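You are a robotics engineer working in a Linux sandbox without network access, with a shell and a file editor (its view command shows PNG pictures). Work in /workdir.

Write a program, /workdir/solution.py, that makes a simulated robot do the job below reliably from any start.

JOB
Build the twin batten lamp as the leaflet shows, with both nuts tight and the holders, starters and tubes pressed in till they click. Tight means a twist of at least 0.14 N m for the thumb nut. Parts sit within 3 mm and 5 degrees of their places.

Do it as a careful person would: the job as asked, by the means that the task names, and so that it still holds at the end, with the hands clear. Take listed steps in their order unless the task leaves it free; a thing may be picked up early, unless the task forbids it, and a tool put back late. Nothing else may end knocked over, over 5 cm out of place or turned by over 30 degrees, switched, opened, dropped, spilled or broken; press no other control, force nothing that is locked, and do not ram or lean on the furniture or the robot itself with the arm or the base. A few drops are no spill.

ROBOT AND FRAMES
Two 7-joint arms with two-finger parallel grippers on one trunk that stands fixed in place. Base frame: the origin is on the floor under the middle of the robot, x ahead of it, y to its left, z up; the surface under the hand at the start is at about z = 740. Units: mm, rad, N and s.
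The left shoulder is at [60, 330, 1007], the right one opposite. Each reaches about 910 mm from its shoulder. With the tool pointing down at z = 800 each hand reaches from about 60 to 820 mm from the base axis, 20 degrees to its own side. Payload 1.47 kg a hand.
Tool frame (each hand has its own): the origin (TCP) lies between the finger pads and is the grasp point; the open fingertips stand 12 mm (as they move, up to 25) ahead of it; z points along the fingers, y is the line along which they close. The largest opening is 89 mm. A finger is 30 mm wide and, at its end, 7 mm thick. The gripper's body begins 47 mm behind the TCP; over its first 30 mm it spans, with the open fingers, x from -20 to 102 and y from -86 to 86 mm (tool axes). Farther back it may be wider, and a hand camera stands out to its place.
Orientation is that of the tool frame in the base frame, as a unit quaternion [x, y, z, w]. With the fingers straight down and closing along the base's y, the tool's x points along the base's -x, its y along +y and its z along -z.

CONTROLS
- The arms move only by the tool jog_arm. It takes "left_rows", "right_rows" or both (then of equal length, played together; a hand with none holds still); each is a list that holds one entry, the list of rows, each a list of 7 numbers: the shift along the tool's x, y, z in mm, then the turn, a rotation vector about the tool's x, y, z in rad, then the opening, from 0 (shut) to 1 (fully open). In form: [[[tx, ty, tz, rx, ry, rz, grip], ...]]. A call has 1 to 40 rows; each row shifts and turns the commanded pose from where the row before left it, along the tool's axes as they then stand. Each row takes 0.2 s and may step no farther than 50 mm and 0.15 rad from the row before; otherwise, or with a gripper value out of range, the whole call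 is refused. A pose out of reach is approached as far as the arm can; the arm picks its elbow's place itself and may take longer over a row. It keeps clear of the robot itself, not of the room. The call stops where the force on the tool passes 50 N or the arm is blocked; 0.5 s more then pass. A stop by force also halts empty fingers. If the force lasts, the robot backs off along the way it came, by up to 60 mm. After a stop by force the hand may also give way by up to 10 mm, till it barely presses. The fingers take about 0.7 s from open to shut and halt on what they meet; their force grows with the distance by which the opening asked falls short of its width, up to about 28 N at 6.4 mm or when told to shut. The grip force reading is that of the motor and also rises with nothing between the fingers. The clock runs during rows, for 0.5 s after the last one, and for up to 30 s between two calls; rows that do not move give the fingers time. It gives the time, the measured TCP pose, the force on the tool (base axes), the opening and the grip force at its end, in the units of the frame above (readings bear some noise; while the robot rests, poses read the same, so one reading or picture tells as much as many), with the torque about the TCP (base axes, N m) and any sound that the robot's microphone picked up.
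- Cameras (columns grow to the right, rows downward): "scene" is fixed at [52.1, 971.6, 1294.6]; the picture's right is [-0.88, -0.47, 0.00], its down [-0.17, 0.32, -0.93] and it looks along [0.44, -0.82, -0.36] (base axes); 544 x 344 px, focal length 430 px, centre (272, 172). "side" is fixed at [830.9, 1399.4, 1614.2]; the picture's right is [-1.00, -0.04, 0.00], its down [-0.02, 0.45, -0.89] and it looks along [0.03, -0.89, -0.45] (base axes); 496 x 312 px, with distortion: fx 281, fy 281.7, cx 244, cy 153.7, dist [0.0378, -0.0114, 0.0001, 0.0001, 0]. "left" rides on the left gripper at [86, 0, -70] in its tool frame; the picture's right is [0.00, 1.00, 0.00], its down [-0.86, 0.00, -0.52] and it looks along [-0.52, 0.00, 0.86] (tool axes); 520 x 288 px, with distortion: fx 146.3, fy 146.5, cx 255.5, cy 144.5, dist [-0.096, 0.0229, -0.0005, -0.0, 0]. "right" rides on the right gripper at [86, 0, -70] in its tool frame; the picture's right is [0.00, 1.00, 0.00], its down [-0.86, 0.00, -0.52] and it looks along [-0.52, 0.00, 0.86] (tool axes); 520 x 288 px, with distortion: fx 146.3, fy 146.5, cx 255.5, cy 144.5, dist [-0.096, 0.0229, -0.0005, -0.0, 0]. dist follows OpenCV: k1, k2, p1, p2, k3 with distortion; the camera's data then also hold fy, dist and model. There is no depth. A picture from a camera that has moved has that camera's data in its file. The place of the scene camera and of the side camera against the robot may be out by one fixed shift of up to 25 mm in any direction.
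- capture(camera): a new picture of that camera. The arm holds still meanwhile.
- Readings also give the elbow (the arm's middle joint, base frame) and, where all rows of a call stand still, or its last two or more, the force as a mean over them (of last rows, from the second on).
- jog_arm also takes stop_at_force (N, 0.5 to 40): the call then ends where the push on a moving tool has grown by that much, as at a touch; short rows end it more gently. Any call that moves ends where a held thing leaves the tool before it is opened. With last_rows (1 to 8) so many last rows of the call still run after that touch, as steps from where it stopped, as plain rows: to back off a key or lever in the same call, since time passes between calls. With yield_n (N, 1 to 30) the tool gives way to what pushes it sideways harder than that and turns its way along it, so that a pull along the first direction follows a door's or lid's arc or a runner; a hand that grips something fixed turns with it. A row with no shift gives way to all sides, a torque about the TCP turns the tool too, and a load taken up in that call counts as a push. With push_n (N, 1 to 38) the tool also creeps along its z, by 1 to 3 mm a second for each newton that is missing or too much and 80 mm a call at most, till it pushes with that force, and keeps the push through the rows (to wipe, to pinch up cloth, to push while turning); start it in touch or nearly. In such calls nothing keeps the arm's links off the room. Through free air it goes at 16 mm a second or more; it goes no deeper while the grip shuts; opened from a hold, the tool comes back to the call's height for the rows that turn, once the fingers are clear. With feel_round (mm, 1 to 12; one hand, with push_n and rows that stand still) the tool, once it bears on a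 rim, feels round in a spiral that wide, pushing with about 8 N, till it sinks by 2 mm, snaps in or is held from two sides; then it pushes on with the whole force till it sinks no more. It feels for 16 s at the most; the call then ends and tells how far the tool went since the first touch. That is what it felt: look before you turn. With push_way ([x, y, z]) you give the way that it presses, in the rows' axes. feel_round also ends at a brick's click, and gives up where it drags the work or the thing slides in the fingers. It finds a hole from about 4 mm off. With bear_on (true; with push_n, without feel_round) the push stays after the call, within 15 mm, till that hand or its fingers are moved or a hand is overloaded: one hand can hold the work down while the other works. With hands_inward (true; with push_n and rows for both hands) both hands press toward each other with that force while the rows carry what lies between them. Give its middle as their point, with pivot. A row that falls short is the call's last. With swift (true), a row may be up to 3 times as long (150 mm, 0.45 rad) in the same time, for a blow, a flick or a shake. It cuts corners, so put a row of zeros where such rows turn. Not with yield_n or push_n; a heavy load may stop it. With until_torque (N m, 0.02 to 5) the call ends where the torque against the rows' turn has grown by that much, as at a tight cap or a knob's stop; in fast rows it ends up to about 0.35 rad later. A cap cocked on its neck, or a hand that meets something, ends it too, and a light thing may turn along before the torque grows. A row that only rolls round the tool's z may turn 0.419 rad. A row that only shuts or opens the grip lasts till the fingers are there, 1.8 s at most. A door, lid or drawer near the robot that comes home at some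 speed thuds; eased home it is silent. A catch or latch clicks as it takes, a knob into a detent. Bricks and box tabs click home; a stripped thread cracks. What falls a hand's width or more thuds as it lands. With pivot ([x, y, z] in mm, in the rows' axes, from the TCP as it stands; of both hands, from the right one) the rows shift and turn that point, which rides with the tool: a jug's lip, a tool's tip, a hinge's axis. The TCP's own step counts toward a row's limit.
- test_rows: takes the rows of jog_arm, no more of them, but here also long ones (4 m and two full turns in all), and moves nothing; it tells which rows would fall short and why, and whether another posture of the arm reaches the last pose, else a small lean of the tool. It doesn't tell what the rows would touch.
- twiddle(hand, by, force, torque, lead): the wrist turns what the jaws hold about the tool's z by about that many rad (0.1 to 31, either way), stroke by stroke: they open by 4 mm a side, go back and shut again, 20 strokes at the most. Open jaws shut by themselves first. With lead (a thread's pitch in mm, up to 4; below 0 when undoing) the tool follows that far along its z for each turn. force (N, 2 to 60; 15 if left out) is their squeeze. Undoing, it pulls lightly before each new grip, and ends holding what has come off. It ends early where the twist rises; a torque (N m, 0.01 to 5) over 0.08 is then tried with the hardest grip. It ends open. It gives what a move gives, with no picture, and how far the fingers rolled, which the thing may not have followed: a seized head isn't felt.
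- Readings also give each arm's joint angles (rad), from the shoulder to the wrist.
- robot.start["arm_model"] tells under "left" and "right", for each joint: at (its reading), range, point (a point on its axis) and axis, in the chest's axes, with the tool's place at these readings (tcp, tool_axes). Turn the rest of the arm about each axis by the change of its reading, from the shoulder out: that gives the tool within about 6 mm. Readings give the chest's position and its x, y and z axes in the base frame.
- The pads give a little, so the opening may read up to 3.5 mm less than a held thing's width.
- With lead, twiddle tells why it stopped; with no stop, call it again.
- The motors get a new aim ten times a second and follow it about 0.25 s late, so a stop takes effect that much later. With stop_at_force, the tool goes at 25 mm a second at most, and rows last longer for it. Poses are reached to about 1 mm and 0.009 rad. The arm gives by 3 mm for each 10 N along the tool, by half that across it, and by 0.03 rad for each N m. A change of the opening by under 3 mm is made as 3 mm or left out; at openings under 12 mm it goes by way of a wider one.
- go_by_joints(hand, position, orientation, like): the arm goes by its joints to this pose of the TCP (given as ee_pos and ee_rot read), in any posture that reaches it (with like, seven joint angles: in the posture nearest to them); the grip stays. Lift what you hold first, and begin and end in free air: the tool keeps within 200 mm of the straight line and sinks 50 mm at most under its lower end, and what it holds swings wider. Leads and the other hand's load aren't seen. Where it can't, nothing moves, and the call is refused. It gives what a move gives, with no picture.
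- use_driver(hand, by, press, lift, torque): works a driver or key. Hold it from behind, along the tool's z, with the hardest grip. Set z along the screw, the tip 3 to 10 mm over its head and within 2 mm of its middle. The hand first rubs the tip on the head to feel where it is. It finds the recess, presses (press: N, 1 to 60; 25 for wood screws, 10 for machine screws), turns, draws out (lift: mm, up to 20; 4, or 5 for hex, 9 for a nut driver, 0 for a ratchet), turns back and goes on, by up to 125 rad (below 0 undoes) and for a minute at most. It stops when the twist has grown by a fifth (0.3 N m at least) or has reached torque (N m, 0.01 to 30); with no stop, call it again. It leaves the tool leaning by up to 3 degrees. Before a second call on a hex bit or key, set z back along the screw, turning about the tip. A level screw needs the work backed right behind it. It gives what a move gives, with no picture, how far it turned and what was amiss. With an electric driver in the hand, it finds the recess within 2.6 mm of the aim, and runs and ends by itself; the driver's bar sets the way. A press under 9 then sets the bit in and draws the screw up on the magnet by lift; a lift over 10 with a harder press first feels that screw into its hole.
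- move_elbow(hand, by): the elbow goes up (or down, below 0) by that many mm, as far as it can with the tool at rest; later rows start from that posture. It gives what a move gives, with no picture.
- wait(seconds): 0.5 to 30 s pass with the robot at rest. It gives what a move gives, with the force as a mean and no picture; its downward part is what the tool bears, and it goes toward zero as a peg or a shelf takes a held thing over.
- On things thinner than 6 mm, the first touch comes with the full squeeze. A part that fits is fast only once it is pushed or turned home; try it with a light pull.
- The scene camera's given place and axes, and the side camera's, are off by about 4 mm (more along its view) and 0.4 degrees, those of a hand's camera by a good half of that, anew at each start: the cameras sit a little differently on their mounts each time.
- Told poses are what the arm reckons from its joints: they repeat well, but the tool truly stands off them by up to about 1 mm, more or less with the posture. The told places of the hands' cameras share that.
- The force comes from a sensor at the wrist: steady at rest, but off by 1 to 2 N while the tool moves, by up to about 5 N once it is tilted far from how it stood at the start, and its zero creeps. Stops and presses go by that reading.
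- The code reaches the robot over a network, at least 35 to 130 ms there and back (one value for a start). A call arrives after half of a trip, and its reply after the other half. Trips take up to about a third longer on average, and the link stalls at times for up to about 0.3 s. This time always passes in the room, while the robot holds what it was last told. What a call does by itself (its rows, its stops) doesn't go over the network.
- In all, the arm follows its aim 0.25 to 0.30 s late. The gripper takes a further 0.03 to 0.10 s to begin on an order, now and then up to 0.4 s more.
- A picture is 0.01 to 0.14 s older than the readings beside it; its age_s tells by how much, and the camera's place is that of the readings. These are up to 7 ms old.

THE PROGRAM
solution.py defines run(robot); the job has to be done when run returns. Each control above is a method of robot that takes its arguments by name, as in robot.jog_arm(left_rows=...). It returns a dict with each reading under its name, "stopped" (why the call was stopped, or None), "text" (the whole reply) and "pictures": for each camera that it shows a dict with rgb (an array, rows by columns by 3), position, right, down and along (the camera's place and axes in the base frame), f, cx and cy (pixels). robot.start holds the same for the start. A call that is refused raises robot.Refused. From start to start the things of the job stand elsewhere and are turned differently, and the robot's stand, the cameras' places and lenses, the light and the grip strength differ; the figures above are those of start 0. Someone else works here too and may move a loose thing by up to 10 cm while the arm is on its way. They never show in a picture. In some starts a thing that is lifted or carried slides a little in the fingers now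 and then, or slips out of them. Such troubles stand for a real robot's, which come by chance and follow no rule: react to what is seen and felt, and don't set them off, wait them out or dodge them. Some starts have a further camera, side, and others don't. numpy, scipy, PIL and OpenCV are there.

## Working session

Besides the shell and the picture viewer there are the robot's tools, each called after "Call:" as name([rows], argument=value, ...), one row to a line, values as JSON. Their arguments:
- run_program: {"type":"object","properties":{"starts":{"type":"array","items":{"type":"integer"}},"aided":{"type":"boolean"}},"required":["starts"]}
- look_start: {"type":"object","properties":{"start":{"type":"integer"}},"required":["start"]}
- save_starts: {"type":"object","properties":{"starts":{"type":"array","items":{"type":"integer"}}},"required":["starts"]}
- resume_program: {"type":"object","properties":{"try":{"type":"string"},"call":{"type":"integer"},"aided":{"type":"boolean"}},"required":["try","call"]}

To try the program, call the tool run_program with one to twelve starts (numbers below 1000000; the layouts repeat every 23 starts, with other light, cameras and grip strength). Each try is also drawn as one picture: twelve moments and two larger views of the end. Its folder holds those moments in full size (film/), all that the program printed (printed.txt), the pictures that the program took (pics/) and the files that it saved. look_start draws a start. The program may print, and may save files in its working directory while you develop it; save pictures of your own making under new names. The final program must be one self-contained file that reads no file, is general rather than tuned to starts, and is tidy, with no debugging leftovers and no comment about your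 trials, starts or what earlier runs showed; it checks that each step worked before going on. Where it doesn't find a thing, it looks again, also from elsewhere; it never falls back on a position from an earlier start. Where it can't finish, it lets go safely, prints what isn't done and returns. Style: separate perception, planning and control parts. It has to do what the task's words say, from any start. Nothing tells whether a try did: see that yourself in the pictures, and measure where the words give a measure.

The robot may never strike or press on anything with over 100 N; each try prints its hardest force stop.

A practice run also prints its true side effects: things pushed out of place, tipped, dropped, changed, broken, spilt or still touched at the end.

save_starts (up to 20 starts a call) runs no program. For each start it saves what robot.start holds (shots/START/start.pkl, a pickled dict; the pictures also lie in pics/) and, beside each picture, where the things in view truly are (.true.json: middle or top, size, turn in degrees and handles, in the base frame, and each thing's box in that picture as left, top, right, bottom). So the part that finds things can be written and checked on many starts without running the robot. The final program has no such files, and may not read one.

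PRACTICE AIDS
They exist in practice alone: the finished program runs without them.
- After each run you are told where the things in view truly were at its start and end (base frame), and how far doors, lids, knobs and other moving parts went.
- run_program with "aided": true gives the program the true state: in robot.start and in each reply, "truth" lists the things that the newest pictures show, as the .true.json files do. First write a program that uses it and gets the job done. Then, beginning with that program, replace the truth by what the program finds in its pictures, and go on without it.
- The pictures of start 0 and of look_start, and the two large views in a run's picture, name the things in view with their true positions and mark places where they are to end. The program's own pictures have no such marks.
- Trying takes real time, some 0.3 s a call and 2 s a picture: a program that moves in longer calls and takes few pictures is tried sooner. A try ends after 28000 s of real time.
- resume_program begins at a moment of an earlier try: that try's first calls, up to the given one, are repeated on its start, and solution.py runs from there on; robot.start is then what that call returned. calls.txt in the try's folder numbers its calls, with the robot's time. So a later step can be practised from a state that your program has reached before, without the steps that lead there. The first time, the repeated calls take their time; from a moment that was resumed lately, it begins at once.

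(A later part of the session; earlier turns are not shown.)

View /tmp/a.png

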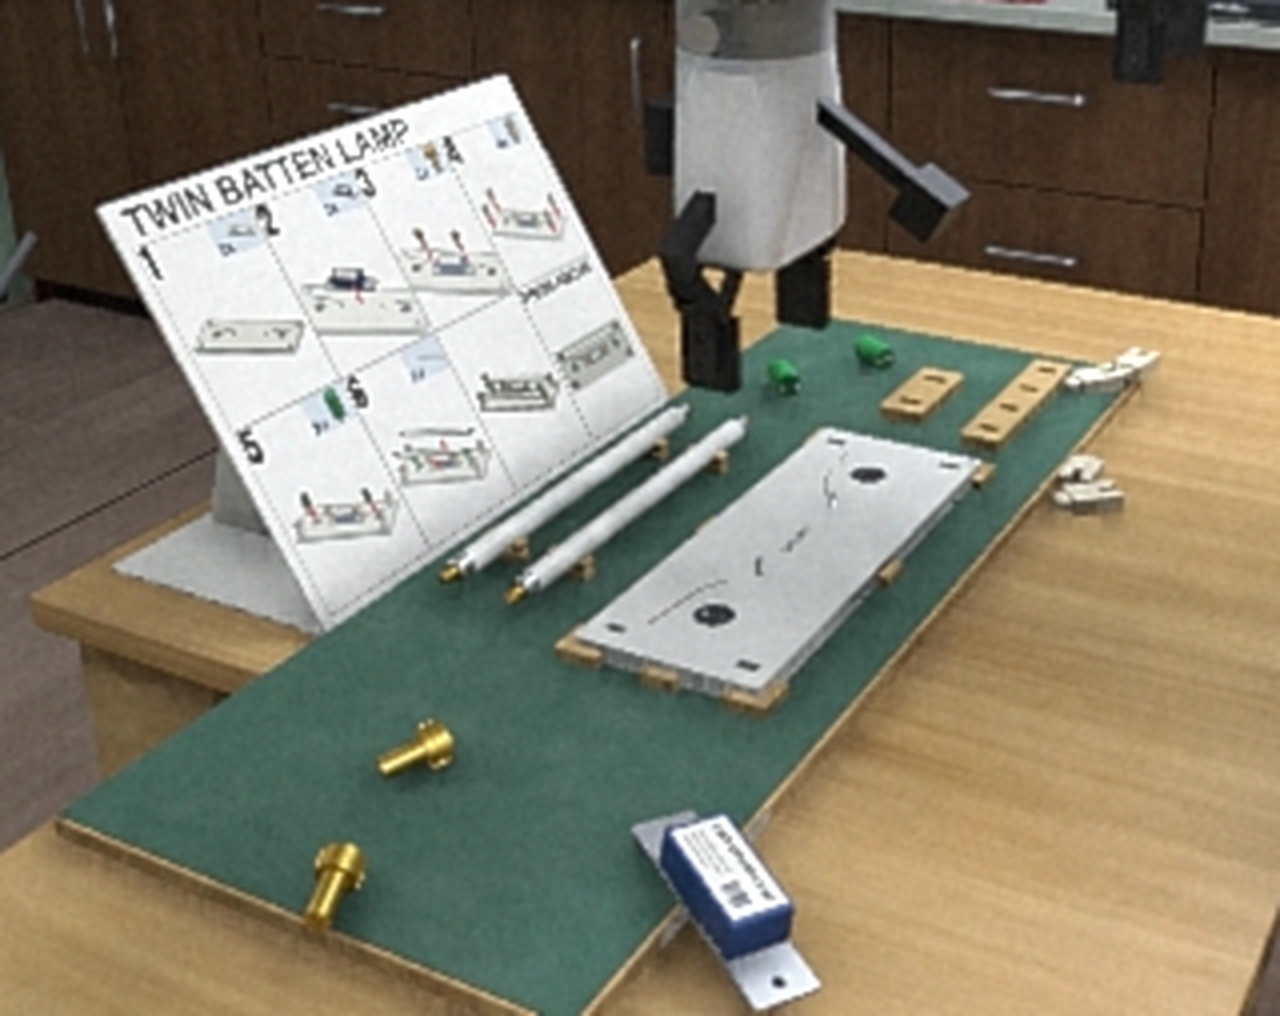

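View /tmp/b.png

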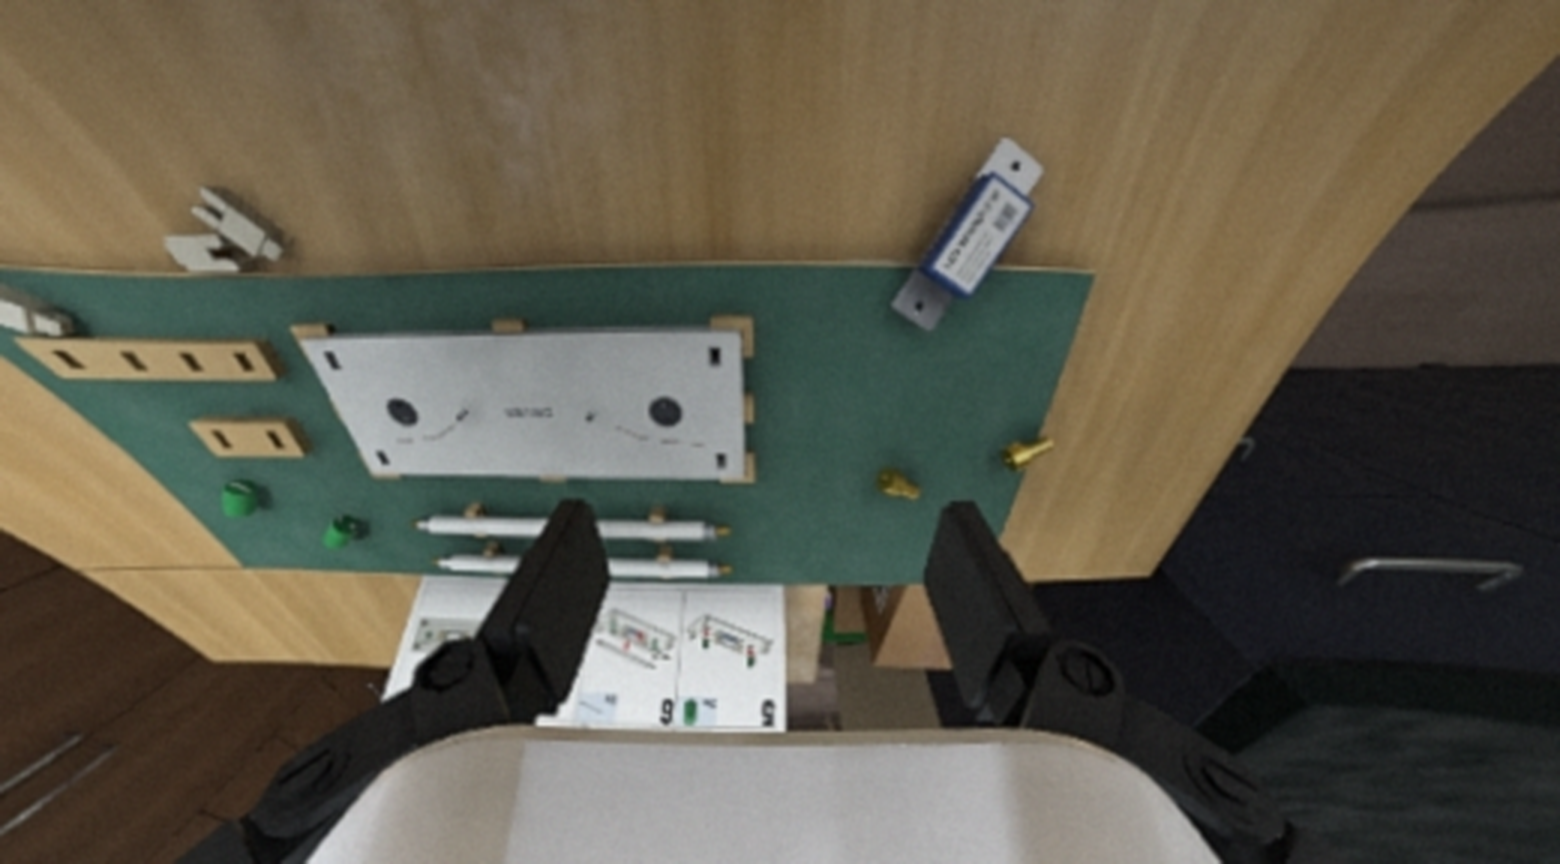

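```bash
cd /workdir; python3 - <<'E'
import pickle,numpy as np
s=pickle.load(open('shots/0/start.pkl','rb'))
p=s['pictures']['scene']
def ray(u,v): return p['along']+p['right']*(u-p['cx'])/p['f']+p['down']*(v-p['cy'])/p['f']
r=ray(160,247.5); bl=p['position']+r*(745-p['position'][2])/r[2]; print(bl)
r=ray(104,142); print(p['position']+r*(bl[1]-p['position'][1])/r[1])
r=ray(206.75,108.25); print(p['position']+r*(120-bl[1]-p['position'][1])/r[1])
E
mkdir -p dev; cat > dev/base.py <<'E'
import numpy as np, cv2, pickle, time
from scipy.spatial.transform import Rotation as Rot

def unit(v):
    v=np.asarray(v,float); return v/np.linalg.norm(v)
def frame(z,y):
    z=unit(z); y=np.asarray(y,float); y=unit(y-z*(y@z)); return np.column_stack([np.cross(y,z),y,z])
def rz(a): return Rot.from_euler('z',a,degrees=True).as_matrix()
def ry(a): return Rot.from_euler('y',a,degrees=True).as_matrix()
def rx(a): return Rot.from_euler('x',a,degrees=True).as_matrix()
DOWN=frame([0,0,-1],[0,1,0])
CAM=np.array([86.,0,-70])
class Bot:
    def __init__(s,robot):
        s.r=robot; s.last=robot.start; s.grip={h:min(1,robot.start[h+'_opening']/88.7) for h in('left','right')}; s.n=0
    def pose(s,h): return np.array(s.last[h+'_ee_pos'],float),Rot.from_quat(s.last[h+'_ee_rot']).as_matrix()
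    def rows(s,h,way,step=40,turn=.13,grip=None):
        p,R=s.pose(h); g=s.grip[h] if grip is None else grip; out=[]
        for q,S in way:
            q=p if q is None else np.asarray(q,float); S=R if S is None else S
            rv=Rot.from_matrix(R.T@S).as_rotvec()
            n=max(1,int(np.ceil(max(np.linalg.norm(q-p)/step,np.linalg.norm(rv)/turn))))
            for i in range(n):
                Ri=R@Rot.from_rotvec(rv*i/n).as_matrix()
                out.append([*map(float,Ri.T@(q-p)/n),*map(float,rv/n),g])
            p,R=q,S
        return out
    def jog(s,h,rows,**k):
        s.last=s.r.jog_arm(**{h+'_rows':[rows]},**k); s.grip[h]=rows[-1][6]; return s.last
    def move(s,h,p=None,R=None,step=40,turn=.13,grip=None,**k):
        rows=s.rows(h,[(p,R)],step,turn,grip)
        for i in range(0,len(rows),40):
            r=s.jog(h,rows[i:i+40],**k)
            if r['stopped']: print('STOP',r['stopped']); break
        return r
    def setgrip(s,h,mm):
        return s.jog(h,[[0,0,0,0,0,0,min(1,mm/88.7)]])
    def cap(s,h,name=None):
        r=s.r.capture(camera=h); s.n+=1
        d=dict(r['pictures'][h]); d['read']={k:v for k,v in r.items() if k!='pictures'}
        pickle.dump(d,open(f'cap_{name or s.n}.pkl','wb'))
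        return d
    def show(s,h,tag=''):
        r=s.last; print(tag,'t',r['time'],'p',r[h+'_ee_pos'],'q',r[h+'_ee_rot'],'F',r[h+'_wrist_force'],'T',r[h+'_ft_torque'],'open',r[h+'_opening'],r[h+'_grip_force'],'stop',r['stopped'])
E
cat > dev/e1.py <<'E'
def run(robot):
    import os; print(os.getcwd(), os.listdir('.'), os.path.exists('/workdir/dev'))
    b=Bot(robot); h='left'
    print(robot.start.get('truth'))
    r=b.move('right',[380,-350,1050]); print(r['text']); print(r.keys(), r['pictures'].keys())
    # leaflet
    bl=np.array([800,60,745.]); up=unit([145,0,240]); nrm=np.array([-up[2],0,up[0]])
    k=0
    for v,ys in((190,(210,110,10,-90)),(75,(-90,10,110,210))):
        for y in ys:
            c=bl+up*v; c[1]=y
            R=ry(-35)@DOWN if v>100 else ry(-20)@DOWN
            look=R@unit([-0.35,0,0.94])
            cam=c-look*135
            p=cam-R@CAM
            r=b.move(h,p,R); b.show(h); b.cap(h,f'leaf{k}'); k+=1
    print(r['text'])
    print(robot.capture(camera='left')['text'])
E
cat dev/base.py dev/e1.py > solution.py
```

```text
[720.47295625 297.88268362 745.        ]
[862.94453297 297.88268362 992.08101716]
[ 913.31047799 -177.88268362  972.60526224]
```

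```bash
cd /workdir; cat > dev/cam.py <<'E'
import numpy as np, cv2, pickle
def K(p): return np.array([[p['f'],0,p['cx']],[0,p.get('fy',p['f']),p['cy']],[0,0,1.]])
def D(p): return np.array(p.get('dist',np.zeros(5)),float)
def RC(p): return np.array([p['right'],p['down'],p['along']],float)
def rays(p,uv):
    n=cv2.undistortPointsIter(np.array(uv,float).reshape(-1,1,2),K(p),D(p),None,None,(3,100,1e-9)).reshape(-1,2)
    return np.c_[n,np.ones(len(n))]@RC(p)
def onz(p,uv,z):
    r=rays(p,uv); return p['position']+r*((z-p['position'][2])/r[:,2:3])
def proj(p,P):
    c=(np.asarray(P,float).reshape(-1,3)-p['position'])@RC(p).T
    x=c[:,0]/c[:,2];y=c[:,1]/c[:,2];k1,k2,p1,p2,k3=D(p);r2=x*x+y*y;f=1+k1*r2+k2*r2*r2+k3*r2**3
    return np.c_[(x*f+2*p1*x*y+p2*(r2+2*x*x))*p['f']+p['cx'],(y*f+p1*(r2+2*y*y)+2*p2*x*y)*p.get('fy',p['f'])+p['cy']]
def plane(p,o,eu,ev,w,h,res,off=0):
    u,v=np.meshgrid(np.arange(int(w/res))*res,np.arange(int(h/res))*res)
    P=np.asarray(o,float)+u[...,None]*np.asarray(eu,float)+v[...,None]*np.asarray(ev,float)
    m=(proj(p,P).reshape(*u.shape,2)+off).astype(np.float32)
    return cv2.remap(p['rgb'],m[...,0],m[...,1],cv2.INTER_CUBIC)
def tri(ps,uvs):
    A=np.zeros((3,3));b=np.zeros(3)
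    for p,uv in zip(ps,uvs):
        r=rays(p,uv)[0];r/=np.linalg.norm(r);M=np.eye(3)-np.outer(r,r);A+=M;b+=M@p['position']
    return np.linalg.solve(A,b)
def save(f,im): cv2.imwrite(f,im[...,::-1] if im.ndim==3 else im)
def load(f): return pickle.load(open(f,'rb'))
def grid(ims,n):
    H=max(i.shape[0] for i in ims);W=max(i.shape[1] for i in ims)
    o=np.zeros((H*((len(ims)+n-1)//n),W*n,3),np.uint8)
    for k,i in enumerate(ims): o[k//n*H:k//n*H+i.shape[0],k%n*W:k%n*W+i.shape[1]]=i
    return o
def up(im,k): return cv2.resize(im,None,fx=k,fy=k,interpolation=cv2.INTER_CUBIC)
E
python3 - <<'E'
import sys; sys.path.insert(0,'dev')
from cam import *
s=load('shots/0/start.pkl')['pictures']
print(onz(s['left'],[(785/3,585/3),(422/3,577/3)],754))
E
```

```text
[[ 757.68819946  271.96721108  754.        ]
 [ 758.00615766 -133.2628381   754.        ]]
```

```bash
cd /workdir; sed -i 's/bl=np.array(\[800,60,745.\])/bl=np.array([775,60,745.])/; s/cam=c-look\*135/cam=c-look*150/; s/(75,(-90/(85,(-90/; s/ry(-20)@DOWN/ry(-30)@DOWN/' dev/e1.py; cat dev/base.py dev/e1.py > solution.py
```

```text
(no output)
```

Call:
run_program(starts=[0], aided=true)

```text
start 0: the program ran to its end; ended at 14 s after 18 calls; force stops 0; side effects: none; picture: runs/003_start0/film.png
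truly, at the start (base frame, mm): lamp driver middle [416.0, 386.0, 764.0], turned 149.0 degrees; thumb nut middle [584.0, 476.0, 764.0], turned 110.0 degrees; thumb nut middle [620.0, 369.0, 764.0], turned 58.0 degrees; tube holder middle [404.0, -128.0, 747.0], turned 40.0 degrees; tube holder middle [441.0, -359.0, 761.0], turned 124.0 degrees; tube holder middle [461.0, -311.0, 761.0], turned 52.0 degrees; tube holder middle [421.0, -169.0, 747.0], turned -89.0 degrees; starter middle [648.0, -281.0, 765.0], turned -117.0 degrees; starter middle [686.0, -190.0, 765.0], turned -141.0 degrees; light tube middle [668.0, 60.0, 770.0], turned -90.0 degrees; light tube middle [720.0, 60.0, 770.0], turned -90.0 degrees; batten tray middle [545.0, 60.0, 767.0], turned -90.0 degrees; batten kit board middle [600.0, 60.0, 755.0], turned -90.0 degrees
truly, at the end (base frame, mm): lamp driver middle [416.0, 386.0, 764.0], turned 149.0 degrees; thumb nut middle [584.0, 476.0, 764.0], turned 110.0 degrees; thumb nut middle [620.0, 369.0, 764.0], turned 58.0 degrees; tube holder middle [404.0, -128.0, 747.0], turned 40.0 degrees; tube holder middle [441.0, -359.0, 761.0], turned 124.0 degrees; tube holder middle [461.0, -311.0, 761.0], turned 52.0 degrees; tube holder middle [421.0, -169.0, 747.0], turned -89.0 degrees; starter middle [648.0, -281.0, 765.0], turned -117.0 degrees; starter middle [686.0, -190.0, 765.0], turned -141.0 degrees; light tube middle [668.0, 60.0, 770.0], turned -90.0 degrees; light tube middle [720.0, 60.0, 770.0], turned -90.0 degrees; batten leaflet middle [870.0, 60.0, 873.0], turned -90.0 degrees; batten kit board middle [600.0, 60.0, 755.0], turned -90.0 degrees; batten tray middle [545.0, 60.0, 767.0], turned -90.0 degrees
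6, -0.723, -0.634, 2.281, -0.403, 1.485, -2.782]
right_elbow: [-27.0, -470.0, 1254.9]
right joints allow a turn about the tool's z of: [6.283, -1.222]
chest position: [-0.1, -0.1, 1006.9]
chest axes: [[1.0, -0.0001, 0.0], [0.0001, 1.0, 0.0], [0.0, 0.0, 1.0]]
dict_keys(['stopped', 'text', 'time', 'left_ee_pos', 'left_ee_rot', 'left_wrist_force', 'left_ft_torque', 'left_opening', 'left_grip_force', 'left_joint angles', 'left_elbow', 'right_ee_pos', 'right_ee_rot', 'right_wrist_force', 'right_ft_torque', 'right_opening', 'right_grip_force', 'right_joint angles', 'right_elbow', "right joints allow a turn about the tool's z of", 'chest position', 'chest axes', 'truth', 'pictures']) dict_keys([])
 t 4.8 p [859.5, 209.7, 984.5] q [0.002, 0.954, -0.001, 0.299] F [-0.3, -0.3, -0.1] T [0.03, -0.04, 0.02] open 88.7 0.0 stop None
 t 6.6 p [860.5, 131.2, 985.2] q [-0.001, 0.953, -0.001, 0.303] F [-0.6, -0.2, 0.3] T [0.02, -0.04, 0.01] open 88.7 0.1 stop None
 t 7.6 p [858.7, 126.3, 983.8] q [-0.001, 0.953, 0.0, 0.303] F [-0.4, -0.2, 0.2] T [0.02, -0.01, 0.01] open 88.7 0.1 stop None
 t 8.6 p [857.4, 122.1, 984.1] q [-0.001, 0.953, 0.0, 0.303] F [-0.1, 0.1, 0.1] T [-0.01, 0.01, -0.02] open 88.7 0.0 stop None
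 t 9.6 p [854.7, 114.0, 980.1] q [-0.001, 0.953, 0.0, 0.304] F [-0.2, 0.3, -0.1] T [-0.05, -0.02, -0.05] open 88.7 0.1 stop None
 t 10.6 p [847.2, 98.6, 966.7] q [-0.001, 0.954, -0.002, 0.3] F [-0.2, 0.0, -0.2] T [0.01, -0.02, -0.03] open 88.7 0.0 stop None
 t 11.8 p [812.3, 109.5, 895.9] q [0.001, 0.966, 0.0, 0.259] F [-0.3, -0.1, -0.1] T [0.04, -0.03, 0.0] open 88.7 0.1 stop None
 t 13.9 p [812.9, 208.0, 896.0] q [0.0, 0.966, 0.002, 0.257] F [-0.1, 0.0, 0.0] T [0.01, 0.0, -0.01] open 88.7 0.2 stop None
time: 13.9
left_ee_pos: [812.9, 208.0, 896.0]
left_ee_rot: [0.0, 0.966, 0.002, 0.257]
left_wrist_force: [-0.1, 0.0, 0.0]
left_ft_torque: [0.01, 0.0, -0.01]
left_opening: 88.7
left_grip_force: 0.2
left_joint angles: [2.618, -1.442, -1.529, 1.248, -1.819, 1.269, -2.372]
left_elbow: [338.0, 430.0, 1046.9]
right_ee_pos: [380.3, -349.6, 1049.9]
right_ee_rot: [0.001, 1.0, 0.0, 0.0]
right_wrist_force: [0.0, -0.1, -0.2]
right_ft_torque: [0.02, -0.01, -0.01]
right_opening: 88.7
right_grip_force: 0.1
right_joint angles: [0.826, -0.723, -0.634, 2.281, -0.403, 1.485, -2.78]
right_elbow: [-27.0, -470.0, 1254.9]
left joints allow a turn about the tool's z of: [0.698, -5.76]
chest position: [-0.1, -0.1, 1006.9]
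chest axes: [[1.0, 0.0, 0.0], [0.0, 1.0, 0.0], [0.0, 0.0, 1.0]]
taken
```

```bash
cd /workdir; ls runs runs/003_start0 runs/003_start0/*/; head -c 600 runs/003_start0/printed.txt; echo; cat runs/003_start0/calls.txt | cut -c1-200; python3 - <<'E'
import sys,glob; sys.path.insert(0,'dev')
from cam import *
fs=sorted(glob.glob('runs/003_start0/**/cap_*.pkl',recursive=True));print(fs)
ims=[load(f)['rgb'][::-1,::-1] for f in fs]
save('/tmp/a.png',grid([up(ims[i],1.7) for i in (0,1,6,7)],2))
print(load(fs[0])['read']['truth'])
E
```

```text
runs:
003_start0

runs/003_start0:
calls.txt
cap_leaf0.pkl
cap_leaf1.pkl
cap_leaf2.pkl
cap_leaf3.pkl
cap_leaf4.pkl
cap_leaf5.pkl
cap_leaf6.pkl
cap_leaf7.pkl
film
film.png
pics
printed.txt
solution.py

runs/003_start0/film/:
00_0s.png
01_0s.png
02_7s.png
03_7s.png
04_7s.png
05_7s.png
06_12s.png
07_12s.png
08_12s.png
09_12s.png
10_14s.png
11_14s.png

runs/003_start0/pics/:
000_left.json
000_left.png
000_right.json
000_right.png
000_scene.json
000_scene.png
000_side.json
000_side.png
003_left.json
003_left.png
006_left.json
006_left.png
008_left.json
008_left.png
010_left.json
010_left.png
012_left.json
012_left.png
014_left.json
014_left.png
017_left.json
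017_left.png
019_left.json
019_left.png
020_left.json
020_left.png
/workdir/runs/003_start0 ['.link', 'solution.py', 'printed.txt', 'pics'] True
[{'name': 'lamp driver', 'centre': [416.0, 386.0, 764.0], 'size': [128.0, 36.0, 26.0], 'yaw': 149.0, 'tilt': 10, 'foot_top_z': [740.0, 788.0]}, {'name': 'thumb nut', 'centre': [584.0, 476.0, 764.0], 'size': [22.0, 22.0, 38.0], 'yaw': 110.0, 'tilt': 79, 'foot_top_z': [749.0, 778.0]}, {'name': 'thumb nut', 'centre': [620.0, 369.0, 764.0], 'size': [22.0, 22.0, 38.0], 'yaw': 58.0, 'tilt': 80, 'foot_top_z': [750.0, 778.0]}, {'name': 'tube holder', 'centre': [404.0, -128.0, 747.0], 'size': [14.0, 24.0, 47.0], 'yaw': 40.0, 
1 2.0 s jog_arm
2 4.8 s jog_arm
3 4.9 s capture
4 6.6 s jog_arm
5 6.7 s capture
6 7.6 s jog_arm
7 7.7 s capture
8 8.6 s jog_arm
9 8.7 s capture
10 9.6 s jog_arm
11 9.7 s capture
12 10.6 s jog_arm
13 10.7 s capture
14 11.8 s jog_arm
15 11.8 s capture
16 13.9 s jog_arm
17 14.0 s capture
18 14.2 s capture
['runs/003_start0/cap_leaf0.pkl', 'runs/003_start0/cap_leaf1.pkl', 'runs/003_start0/cap_leaf2.pkl', 'runs/003_start0/cap_leaf3.pkl', 'runs/003_start0/cap_leaf4.pkl', 'runs/003_start0/cap_leaf5.pkl', 'runs/003_start0/cap_leaf6.pkl', 'runs/003_start0/cap_leaf7.pkl']
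[{'name': 'lamp driver', 'centre': [416.0, 386.0, 764.0], 'size': [128.0, 36.0, 26.0], 'yaw': 149.0, 'tilt': 10, 'foot_top_z': [740.0, 788.0]}, {'name': 'thumb nut', 'centre': [584.0, 476.0, 764.0], 'size': [22.0, 22.0, 38.0], 'yaw': 110.0, 'tilt': 79, 'foot_top_z': [749.0, 778.0]}, {'name': 'thumb nut', 'centre': [620.0, 369.0, 764.0], 'size': [22.0, 22.0, 38.0], 'yaw': 58.0, 'tilt': 80, 'foot_top_z': [750.0, 778.0]}, {'name': 'tube holder', 'centre': [404.0, -128.0, 747.0], 'size': [14.0, 24.0, 47.0], 'yaw': 40.0, 'tilt': 90, 'foot_top_z': [740.0, 754.0]}, {'name': 'tube holder', 'centre': [441.0, -359.0, 761.0], 'size': [14.0, 24.0, 47.0], 'yaw': 124.0, 'tilt': 90, 'foot_top_z': [754.0, 768.0]}, {'name': 'tube holder', 'centre': [461.0, -311.0, 761.0], 'size': [14.0, 24.0, 47.0], 'yaw': 52.0, 'tilt': 90, 'foot_top_z': [754.0, 768.0]}, {'name': 'tube holder', 'centre': [421.0, -169.0, 747.0], 'size': [14.0, 24.0, 47.0], 'yaw': -89.0, 'tilt': 90, 'foot_top_z': [740.0, 754.0]}, {'name': 'starter', 'centre': [648.0, -281.0, 765.0], 'size': [21.0, 21.0, 42.0], 'yaw': -117.0, 'tilt': 90, 'foot_top_z': [754.0, 775.0]}, {'name': 'starter', 'centre': [686.0, -190.0, 765.0], 'size': [21.0, 21.0, 42.0], 'yaw': -141.0, 'tilt': 90, 'foot_top_z': [754.0, 775.0]}, {'name': 'light tube', 'centre': [668.0, 60.0, 770.0], 'size': [314.0, 16.0, 16.0], 'yaw': -90.0, 'tilt': 0, 'foot_top_z': [762.0, 778.0]}, {'name': 'light tube', 'centre': [720.0, 60.0, 770.0], 'size': [314.0, 16.0, 16.0], 'yaw': -90.0, 'tilt': 0, 'foot_top_z': [762.0, 778.0]}, {'name': 'batten leaflet', 'centre': [870.0, 60.0, 873.0], 'size': [420.0, 193.0, 265.0], 'yaw': -90.0, 'tilt': 0, 'foot_top_z': [740.0, 1005.0]}, {'name': 'batten kit board', 'centre': [600.0, 60.0, 755.0], 'size': [860.0, 330.0, 30.0], 'yaw': -90.0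, 'tilt': 0, 'foot_top_z': [740.0, 770.0]}, {'name': 'batten tray', 'centre': [545.0, 60.0, 767.0], 'size': [344.0, 128.0, 26.0], 'yaw': -90.0, 'tilt': 0, 'foot_top_z': [754.0, 780.0]}]
```

View /tmp/a.png

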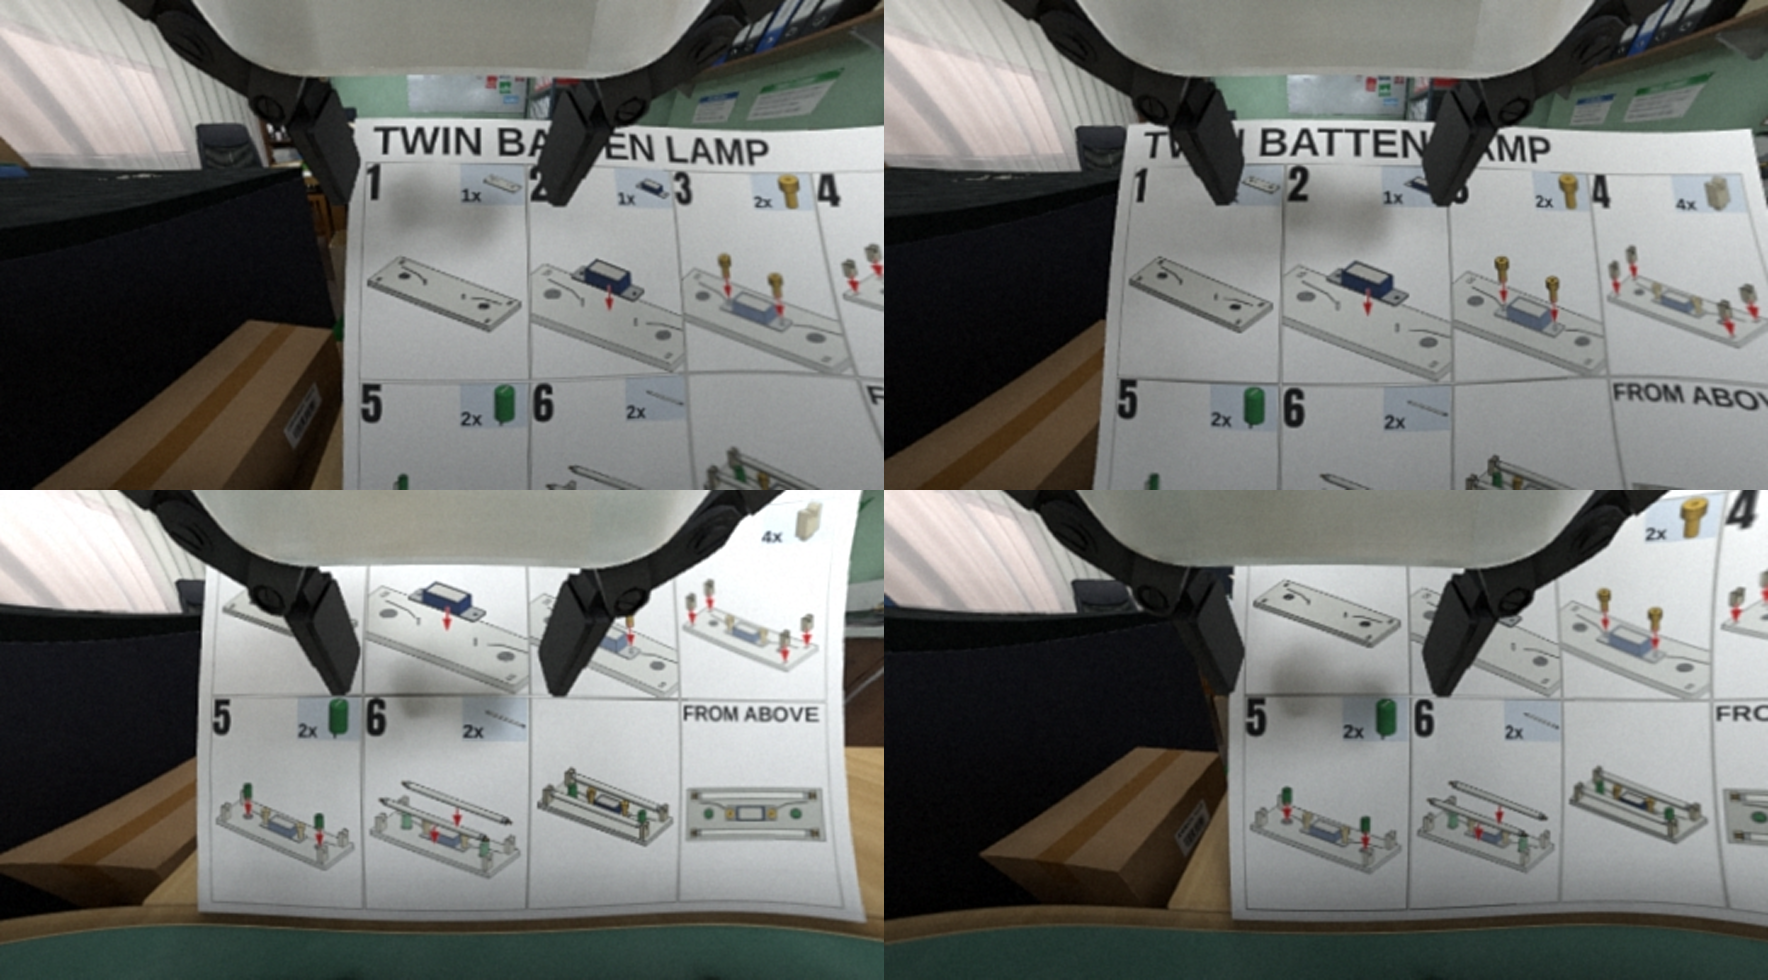

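```bash
cd /workdir; cat > dev/e2.py <<'E'
def run(robot):
    b=Bot(robot)
    def look(h,name,c,yaw,tilt,camz,ang):
        R=rz(yaw)@ry(-tilt)@DOWN
        d=rz(yaw)@np.array([np.tan(np.radians(ang)),0,-1])
        cam=np.array(c,float)-d*(camz-c[2]); p=cam-R@CAM
        p0,_=b.pose(h)
        if np.linalg.norm(p-p0)>120:
            b.move(h,p0+[0,0,max(0,850-p0[2])]); b.move(h,p+[0,0,50],R)
        r=b.move(h,p,R); e=np.linalg.norm(b.pose(h)[0]-p)
        print(name,np.round(p),round(e,1),r['stopped'],r['text'].split('chest axes')[1].split('\n')[1:])
        robot.wait(seconds=.5)
        b.cap(h,name)
    h='right'
    b.move('left',[450,450,950])
    for nm,c in (('h0',[404,-128,747]),('h3',[421,-169,747]),('h2',[461,-311,761]),('h1',[441,-359,761]),('s0',[648,-281,765]),('s1',[686,-190,765])):
        for k,yaw in enumerate((0,50,100) if nm[0]=='h' else (-30,10,50)):
            look(h,f'{nm}_{k}',c,yaw,20,c[2]+68,25)
        look(h,f'{nm}_top',c,0,0,c[2]+105,5)
    for nm,c in (('rack',[580,-220,765]),('slotR',[502,-92,766]),('sockR',[545,-50,766]),('studR',[545,8,770]),('tubeR',[668,-92,770])):
        look(h,f'{nm}_0',c,0,20,c[2]+62,20)
        look(h,f'{nm}_1',c,70,20,c[2]+62,35)
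        look(h,f'{nm}_top',c,0,5,c[2]+92,3)
    b.move(h,[500,-100,900]);b.move(h,[400,-350,950],DOWN)
    h='left'
    for nm,c in (('n0',[584,476,764]),('n1',[620,369,764]),('drv',[416,386,785]),('sockL',[545,170,766]),('tubeL',[668,212,770])):
        look(h,f'{nm}_0',c,0,20,c[2]+66,20)
        look(h,f'{nm}_1',c,-70,20,c[2]+66,35)
        look(h,f'{nm}_2',c,-110,20,c[2]+66,50)
        look(h,f'{nm}_top',c,0,5,c[2]+96,3)
E
cat dev/base.py dev/e2.py > solution.py
```

```text
(no output)
```

Call:
run_program(starts=[0], aided=true)

```text
start 0: the program ran to its end; ended at 215 s after 198 calls; force stops 0; side effects: none; picture: runs/004_start0/film.png
truly, at the start (base frame, mm): lamp driver middle [416.0, 386.0, 764.0], turned 149.0 degrees; thumb nut middle [584.0, 476.0, 764.0], turned 110.0 degrees; thumb nut middle [620.0, 369.0, 764.0], turned 58.0 degrees; tube holder middle [404.0, -128.0, 747.0], turned 40.0 degrees; tube holder middle [441.0, -359.0, 761.0], turned 124.0 degrees; tube holder middle [461.0, -311.0, 761.0], turned 52.0 degrees; tube holder middle [421.0, -169.0, 747.0], turned -89.0 degrees; starter middle [648.0, -281.0, 765.0], turned -117.0 degrees; starter middle [686.0, -190.0, 765.0], turned -141.0 degrees; light tube middle [668.0, 60.0, 770.0], turned -90.0 degrees; light tube middle [720.0, 60.0, 770.0], turned -90.0 degrees; batten tray middle [545.0, 60.0, 767.0], turned -90.0 degrees; batten kit board middle [600.0, 60.0, 755.0], turned -90.0 degrees
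truly, at the end (base frame, mm): lamp driver middle [401.0, 355.0, 763.0], turned 134.0 degrees; thumb nut middle [569.0, 441.0, 763.0], turned 174.0 degrees; thumb nut middle [606.0, 338.0, 763.0], turned 123.0 degrees; tube holder middle [404.0, -128.0, 747.0], turned 40.0 degrees; tube holder middle [440.0, -393.0, 761.0], turned 124.0 degrees; tube holder middle [460.0, -346.0, 761.0], turned 53.0 degrees; tube holder middle [419.0, -171.0, 747.0], turned -90.0 degrees; starter middle [645.0, -315.0, 764.0], turned -123.0 degrees; starter middle [681.0, -223.0, 764.0], turned -136.0 degrees; light tube middle [661.0, 28.0, 770.0], turned -89.0 degrees; light tube middle [713.0, 28.0, 770.0], turned -89.0 degrees; batten leaflet middle [870.0, 60.0, 873.0], turned -90.0 degrees; batten kit board middle [594.0, 27.0, 755.0], turned -89.0 degrees; batten tray middle [538.0, 27.0, 767.0], turned -89.0 degrees
h0_0 [ 477. -128.  779.] 1.0 None []
h0_1 [451. -72. 779.] 6.6 None []
h0_2 [391. -56. 779.] 26.9 None []
h0_top [ 481. -128.  782.] 1.3 None []
h3_0 [ 494. -169.  779.] 1.9 None []
h3_1 [ 468. -113.  779.] 10.7 None []
h3_2 [408. -97. 779.] 35.3 None []
h3_top [ 498. -169.  782.] 1.2 None []
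h2_0 [ 534. -311.  793.] 1.0 None []
h2_1 [ 508. -255.  793.] 0.9 None []
h2_2 [ 448. -239.  793.] 61.7 None []
h2_top [ 538. -311.  796.] 0.9 None []
h1_0 [ 514. -359.  793.] 0.5 None []
h1_1 [ 488. -303.  793.] 8.2 None []
h1_2 [ 428. -287.  793.] 67.5 None []
h1_top [ 518. -359.  796.] 0.5 None []
s0_0 [ 711. -318.  797.] 0.2 None []
s0_1 [ 720. -268.  797.] 0.3 None []
s0_2 [ 695. -225.  797.] 12.6 None []
s0_top [ 725. -281.  800.] 1.0 None []
s1_0 [ 749. -227.  797.] 1.1 None []
s1_1 [ 758. -177.  797.] 0.3 None []
s1_2 [ 733. -134.  797.] 9.2 None []
s1_top [ 763. -190.  800.] 0.3 None []
rack_0 [ 662. -220.  791.] 1.0 None []
rack_1 [ 601. -162.  791.] 21.6 None []
rack_top [ 667. -220.  795.] 0.6 None []
slotR_0 [584. -92. 792.] 0.6 None []
slotR_1 [523. -34. 792.] 1.7 None []
slotR_top [589. -92. 796.] 0.7 None []
sockR_0 [627. -50. 792.] 1.7 None []
sockR_1 [566.   8. 792.] 2.0 None []
sockR_top [632. -50. 796.] 3.7 None []
studR_0 [627.   8. 796.] 1.2 None []
studR_1 [566.  66. 796.] 1.1 None []
studR_top [632.   8. 800.] 0.3 None []
tubeR_0 [750. -92. 796.] 1.2 None []
tubeR_1 [689. -34. 796.] 24.2 None []
tubeR_top [755. -92. 800.] 0.5 None []
n0_0 [665. 476. 794.] 0.7 None []
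n0_1 [604. 421. 794.] 56.5 None []
n0_2 [575. 451. 794.] 70.8 None []
n0_top [671. 476. 798.] 1.0 None []
n1_0 [701. 369. 794.] 1.3 None []
n1_1 [640. 314. 794.] 43.4 None []
n1_2 [611. 344. 794.] 61.2 None []
n1_top [707. 369. 798.] 1.1 None []
drv_0 [497. 386. 815.] 1.2 None []
drv_1 [436. 331. 815.] 38.9 None []
drv_2 [407. 361. 815.] 57.5 None []
drv_top [503. 386. 819.] 0.7 None []
sockL_0 [626. 170. 796.] 1.3 None []
sockL_1 [565. 115. 796.] 12.2 None []
sockL_2 [536. 145. 796.] 44.0 None []
sockL_top [632. 170. 800.] 0.7 None []
tubeL_0 [749. 212. 800.] 0.9 None []
tubeL_1 [688. 157. 800.] 32.7 None []
tubeL_2 [659. 187. 800.] 53.7 None []
tubeL_top [755. 212. 804.] 1.1 None []
```

```bash
cd /workdir; python3 - <<'E'
import sys,glob; sys.path.insert(0,'dev')
from cam import *
fs=glob.glob('runs/004_start0/cap_*.pkl')
L=sorted([(load(f)['read']['time'],f) for f in fs])
for t,f in L:
    r=load(f)['read']; h='right' if t<125 else 'left'
    n=f.split('cap_')[1][:-4]
    h='left' if n[0] in 'nd' or 'L' in n else 'right'
    bd=[x['centre'] for x in r['truth'] if x['name']=='batten kit board']
    if n[0] in 'rst' or n[:2]=='h1': print(n,t,r[h+'_ee_pos'],r[h+'_ee_rot'],r[h+'_joint angles'],bd)
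E
```

```text
Traceback (most recent call last):
  File "<stdin>", line 4, in <module>
KeyError: 'time'
```

View /workdir/runs/004_start0/film.png

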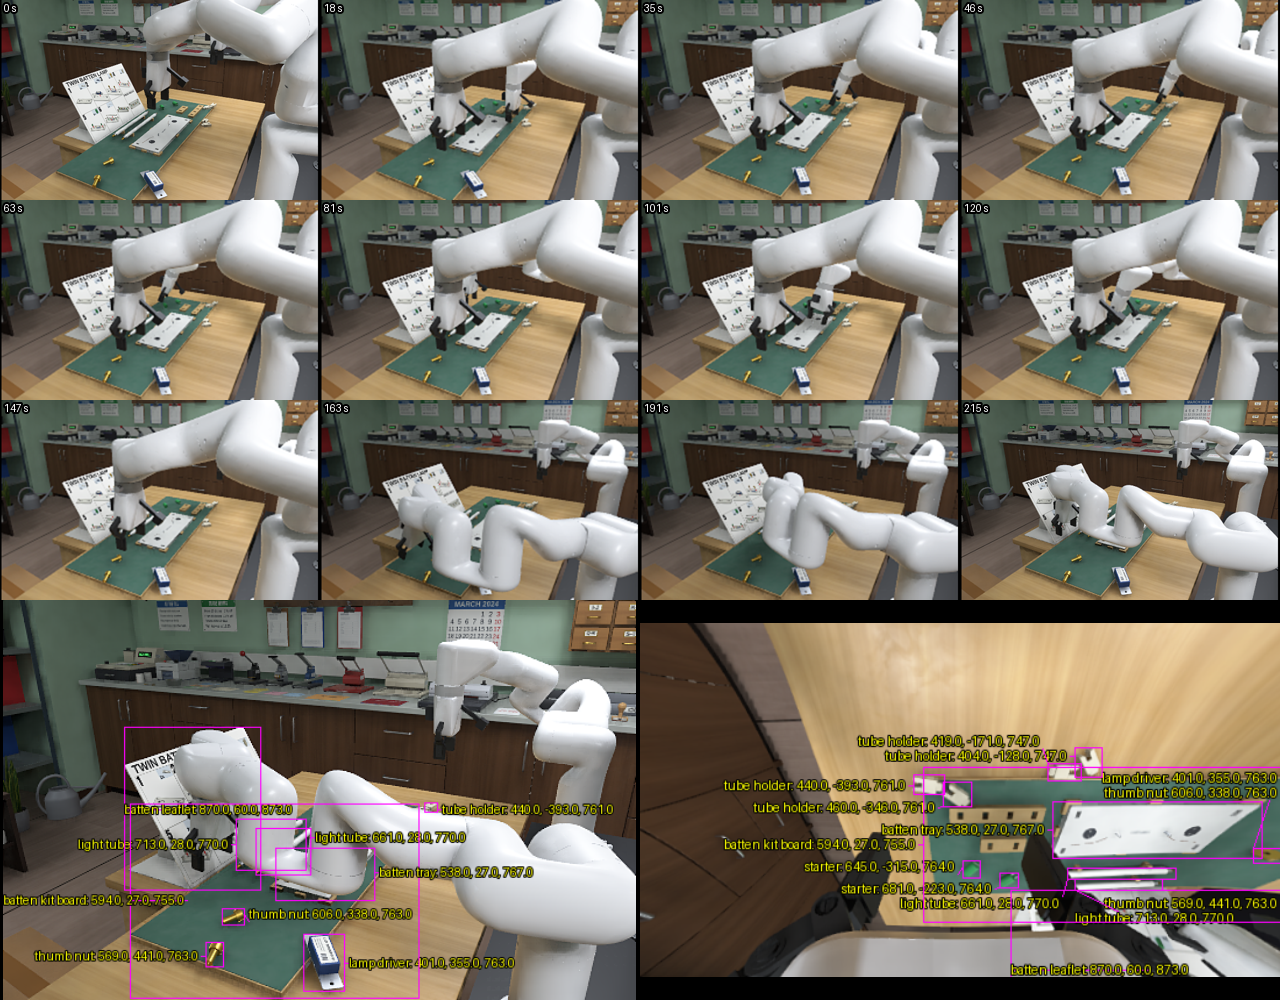

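```bash
cd /workdir; cat >> dev/cam.py <<'E'
def crop(p,c,r=45,k=5):
    u,v=proj(p,c)[0]; u=int(round(u));v=int(round(v))
    im=cv2.copyMakeBorder(p['rgb'],200,200,200,200,0)[v+200-r:v+200+r,u+200-r:u+200+r]
    im=up(im,k); cv2.putText(im,f'{u-r},{v-r}',(2,12),0,.45,(255,255,0),1); return im
E
python3 - <<'E'
import sys,glob; sys.path.insert(0,'dev')
from cam import *
L=lambda n:load(f'runs/004_start0/cap_{n}.pkl')
ims=[]
for nm,c in (('h0',[404,-128,747]),('h3',[421,-169,747]),('h2',[461,-311,761]),('h1',[441,-359,761])):
    for k in ('top','0','1','2'): ims.append(crop(L(f'{nm}_{k}'),c,66,3))
save('/tmp/a.png',grid(ims,4))
E
```

```text
(no output)
```

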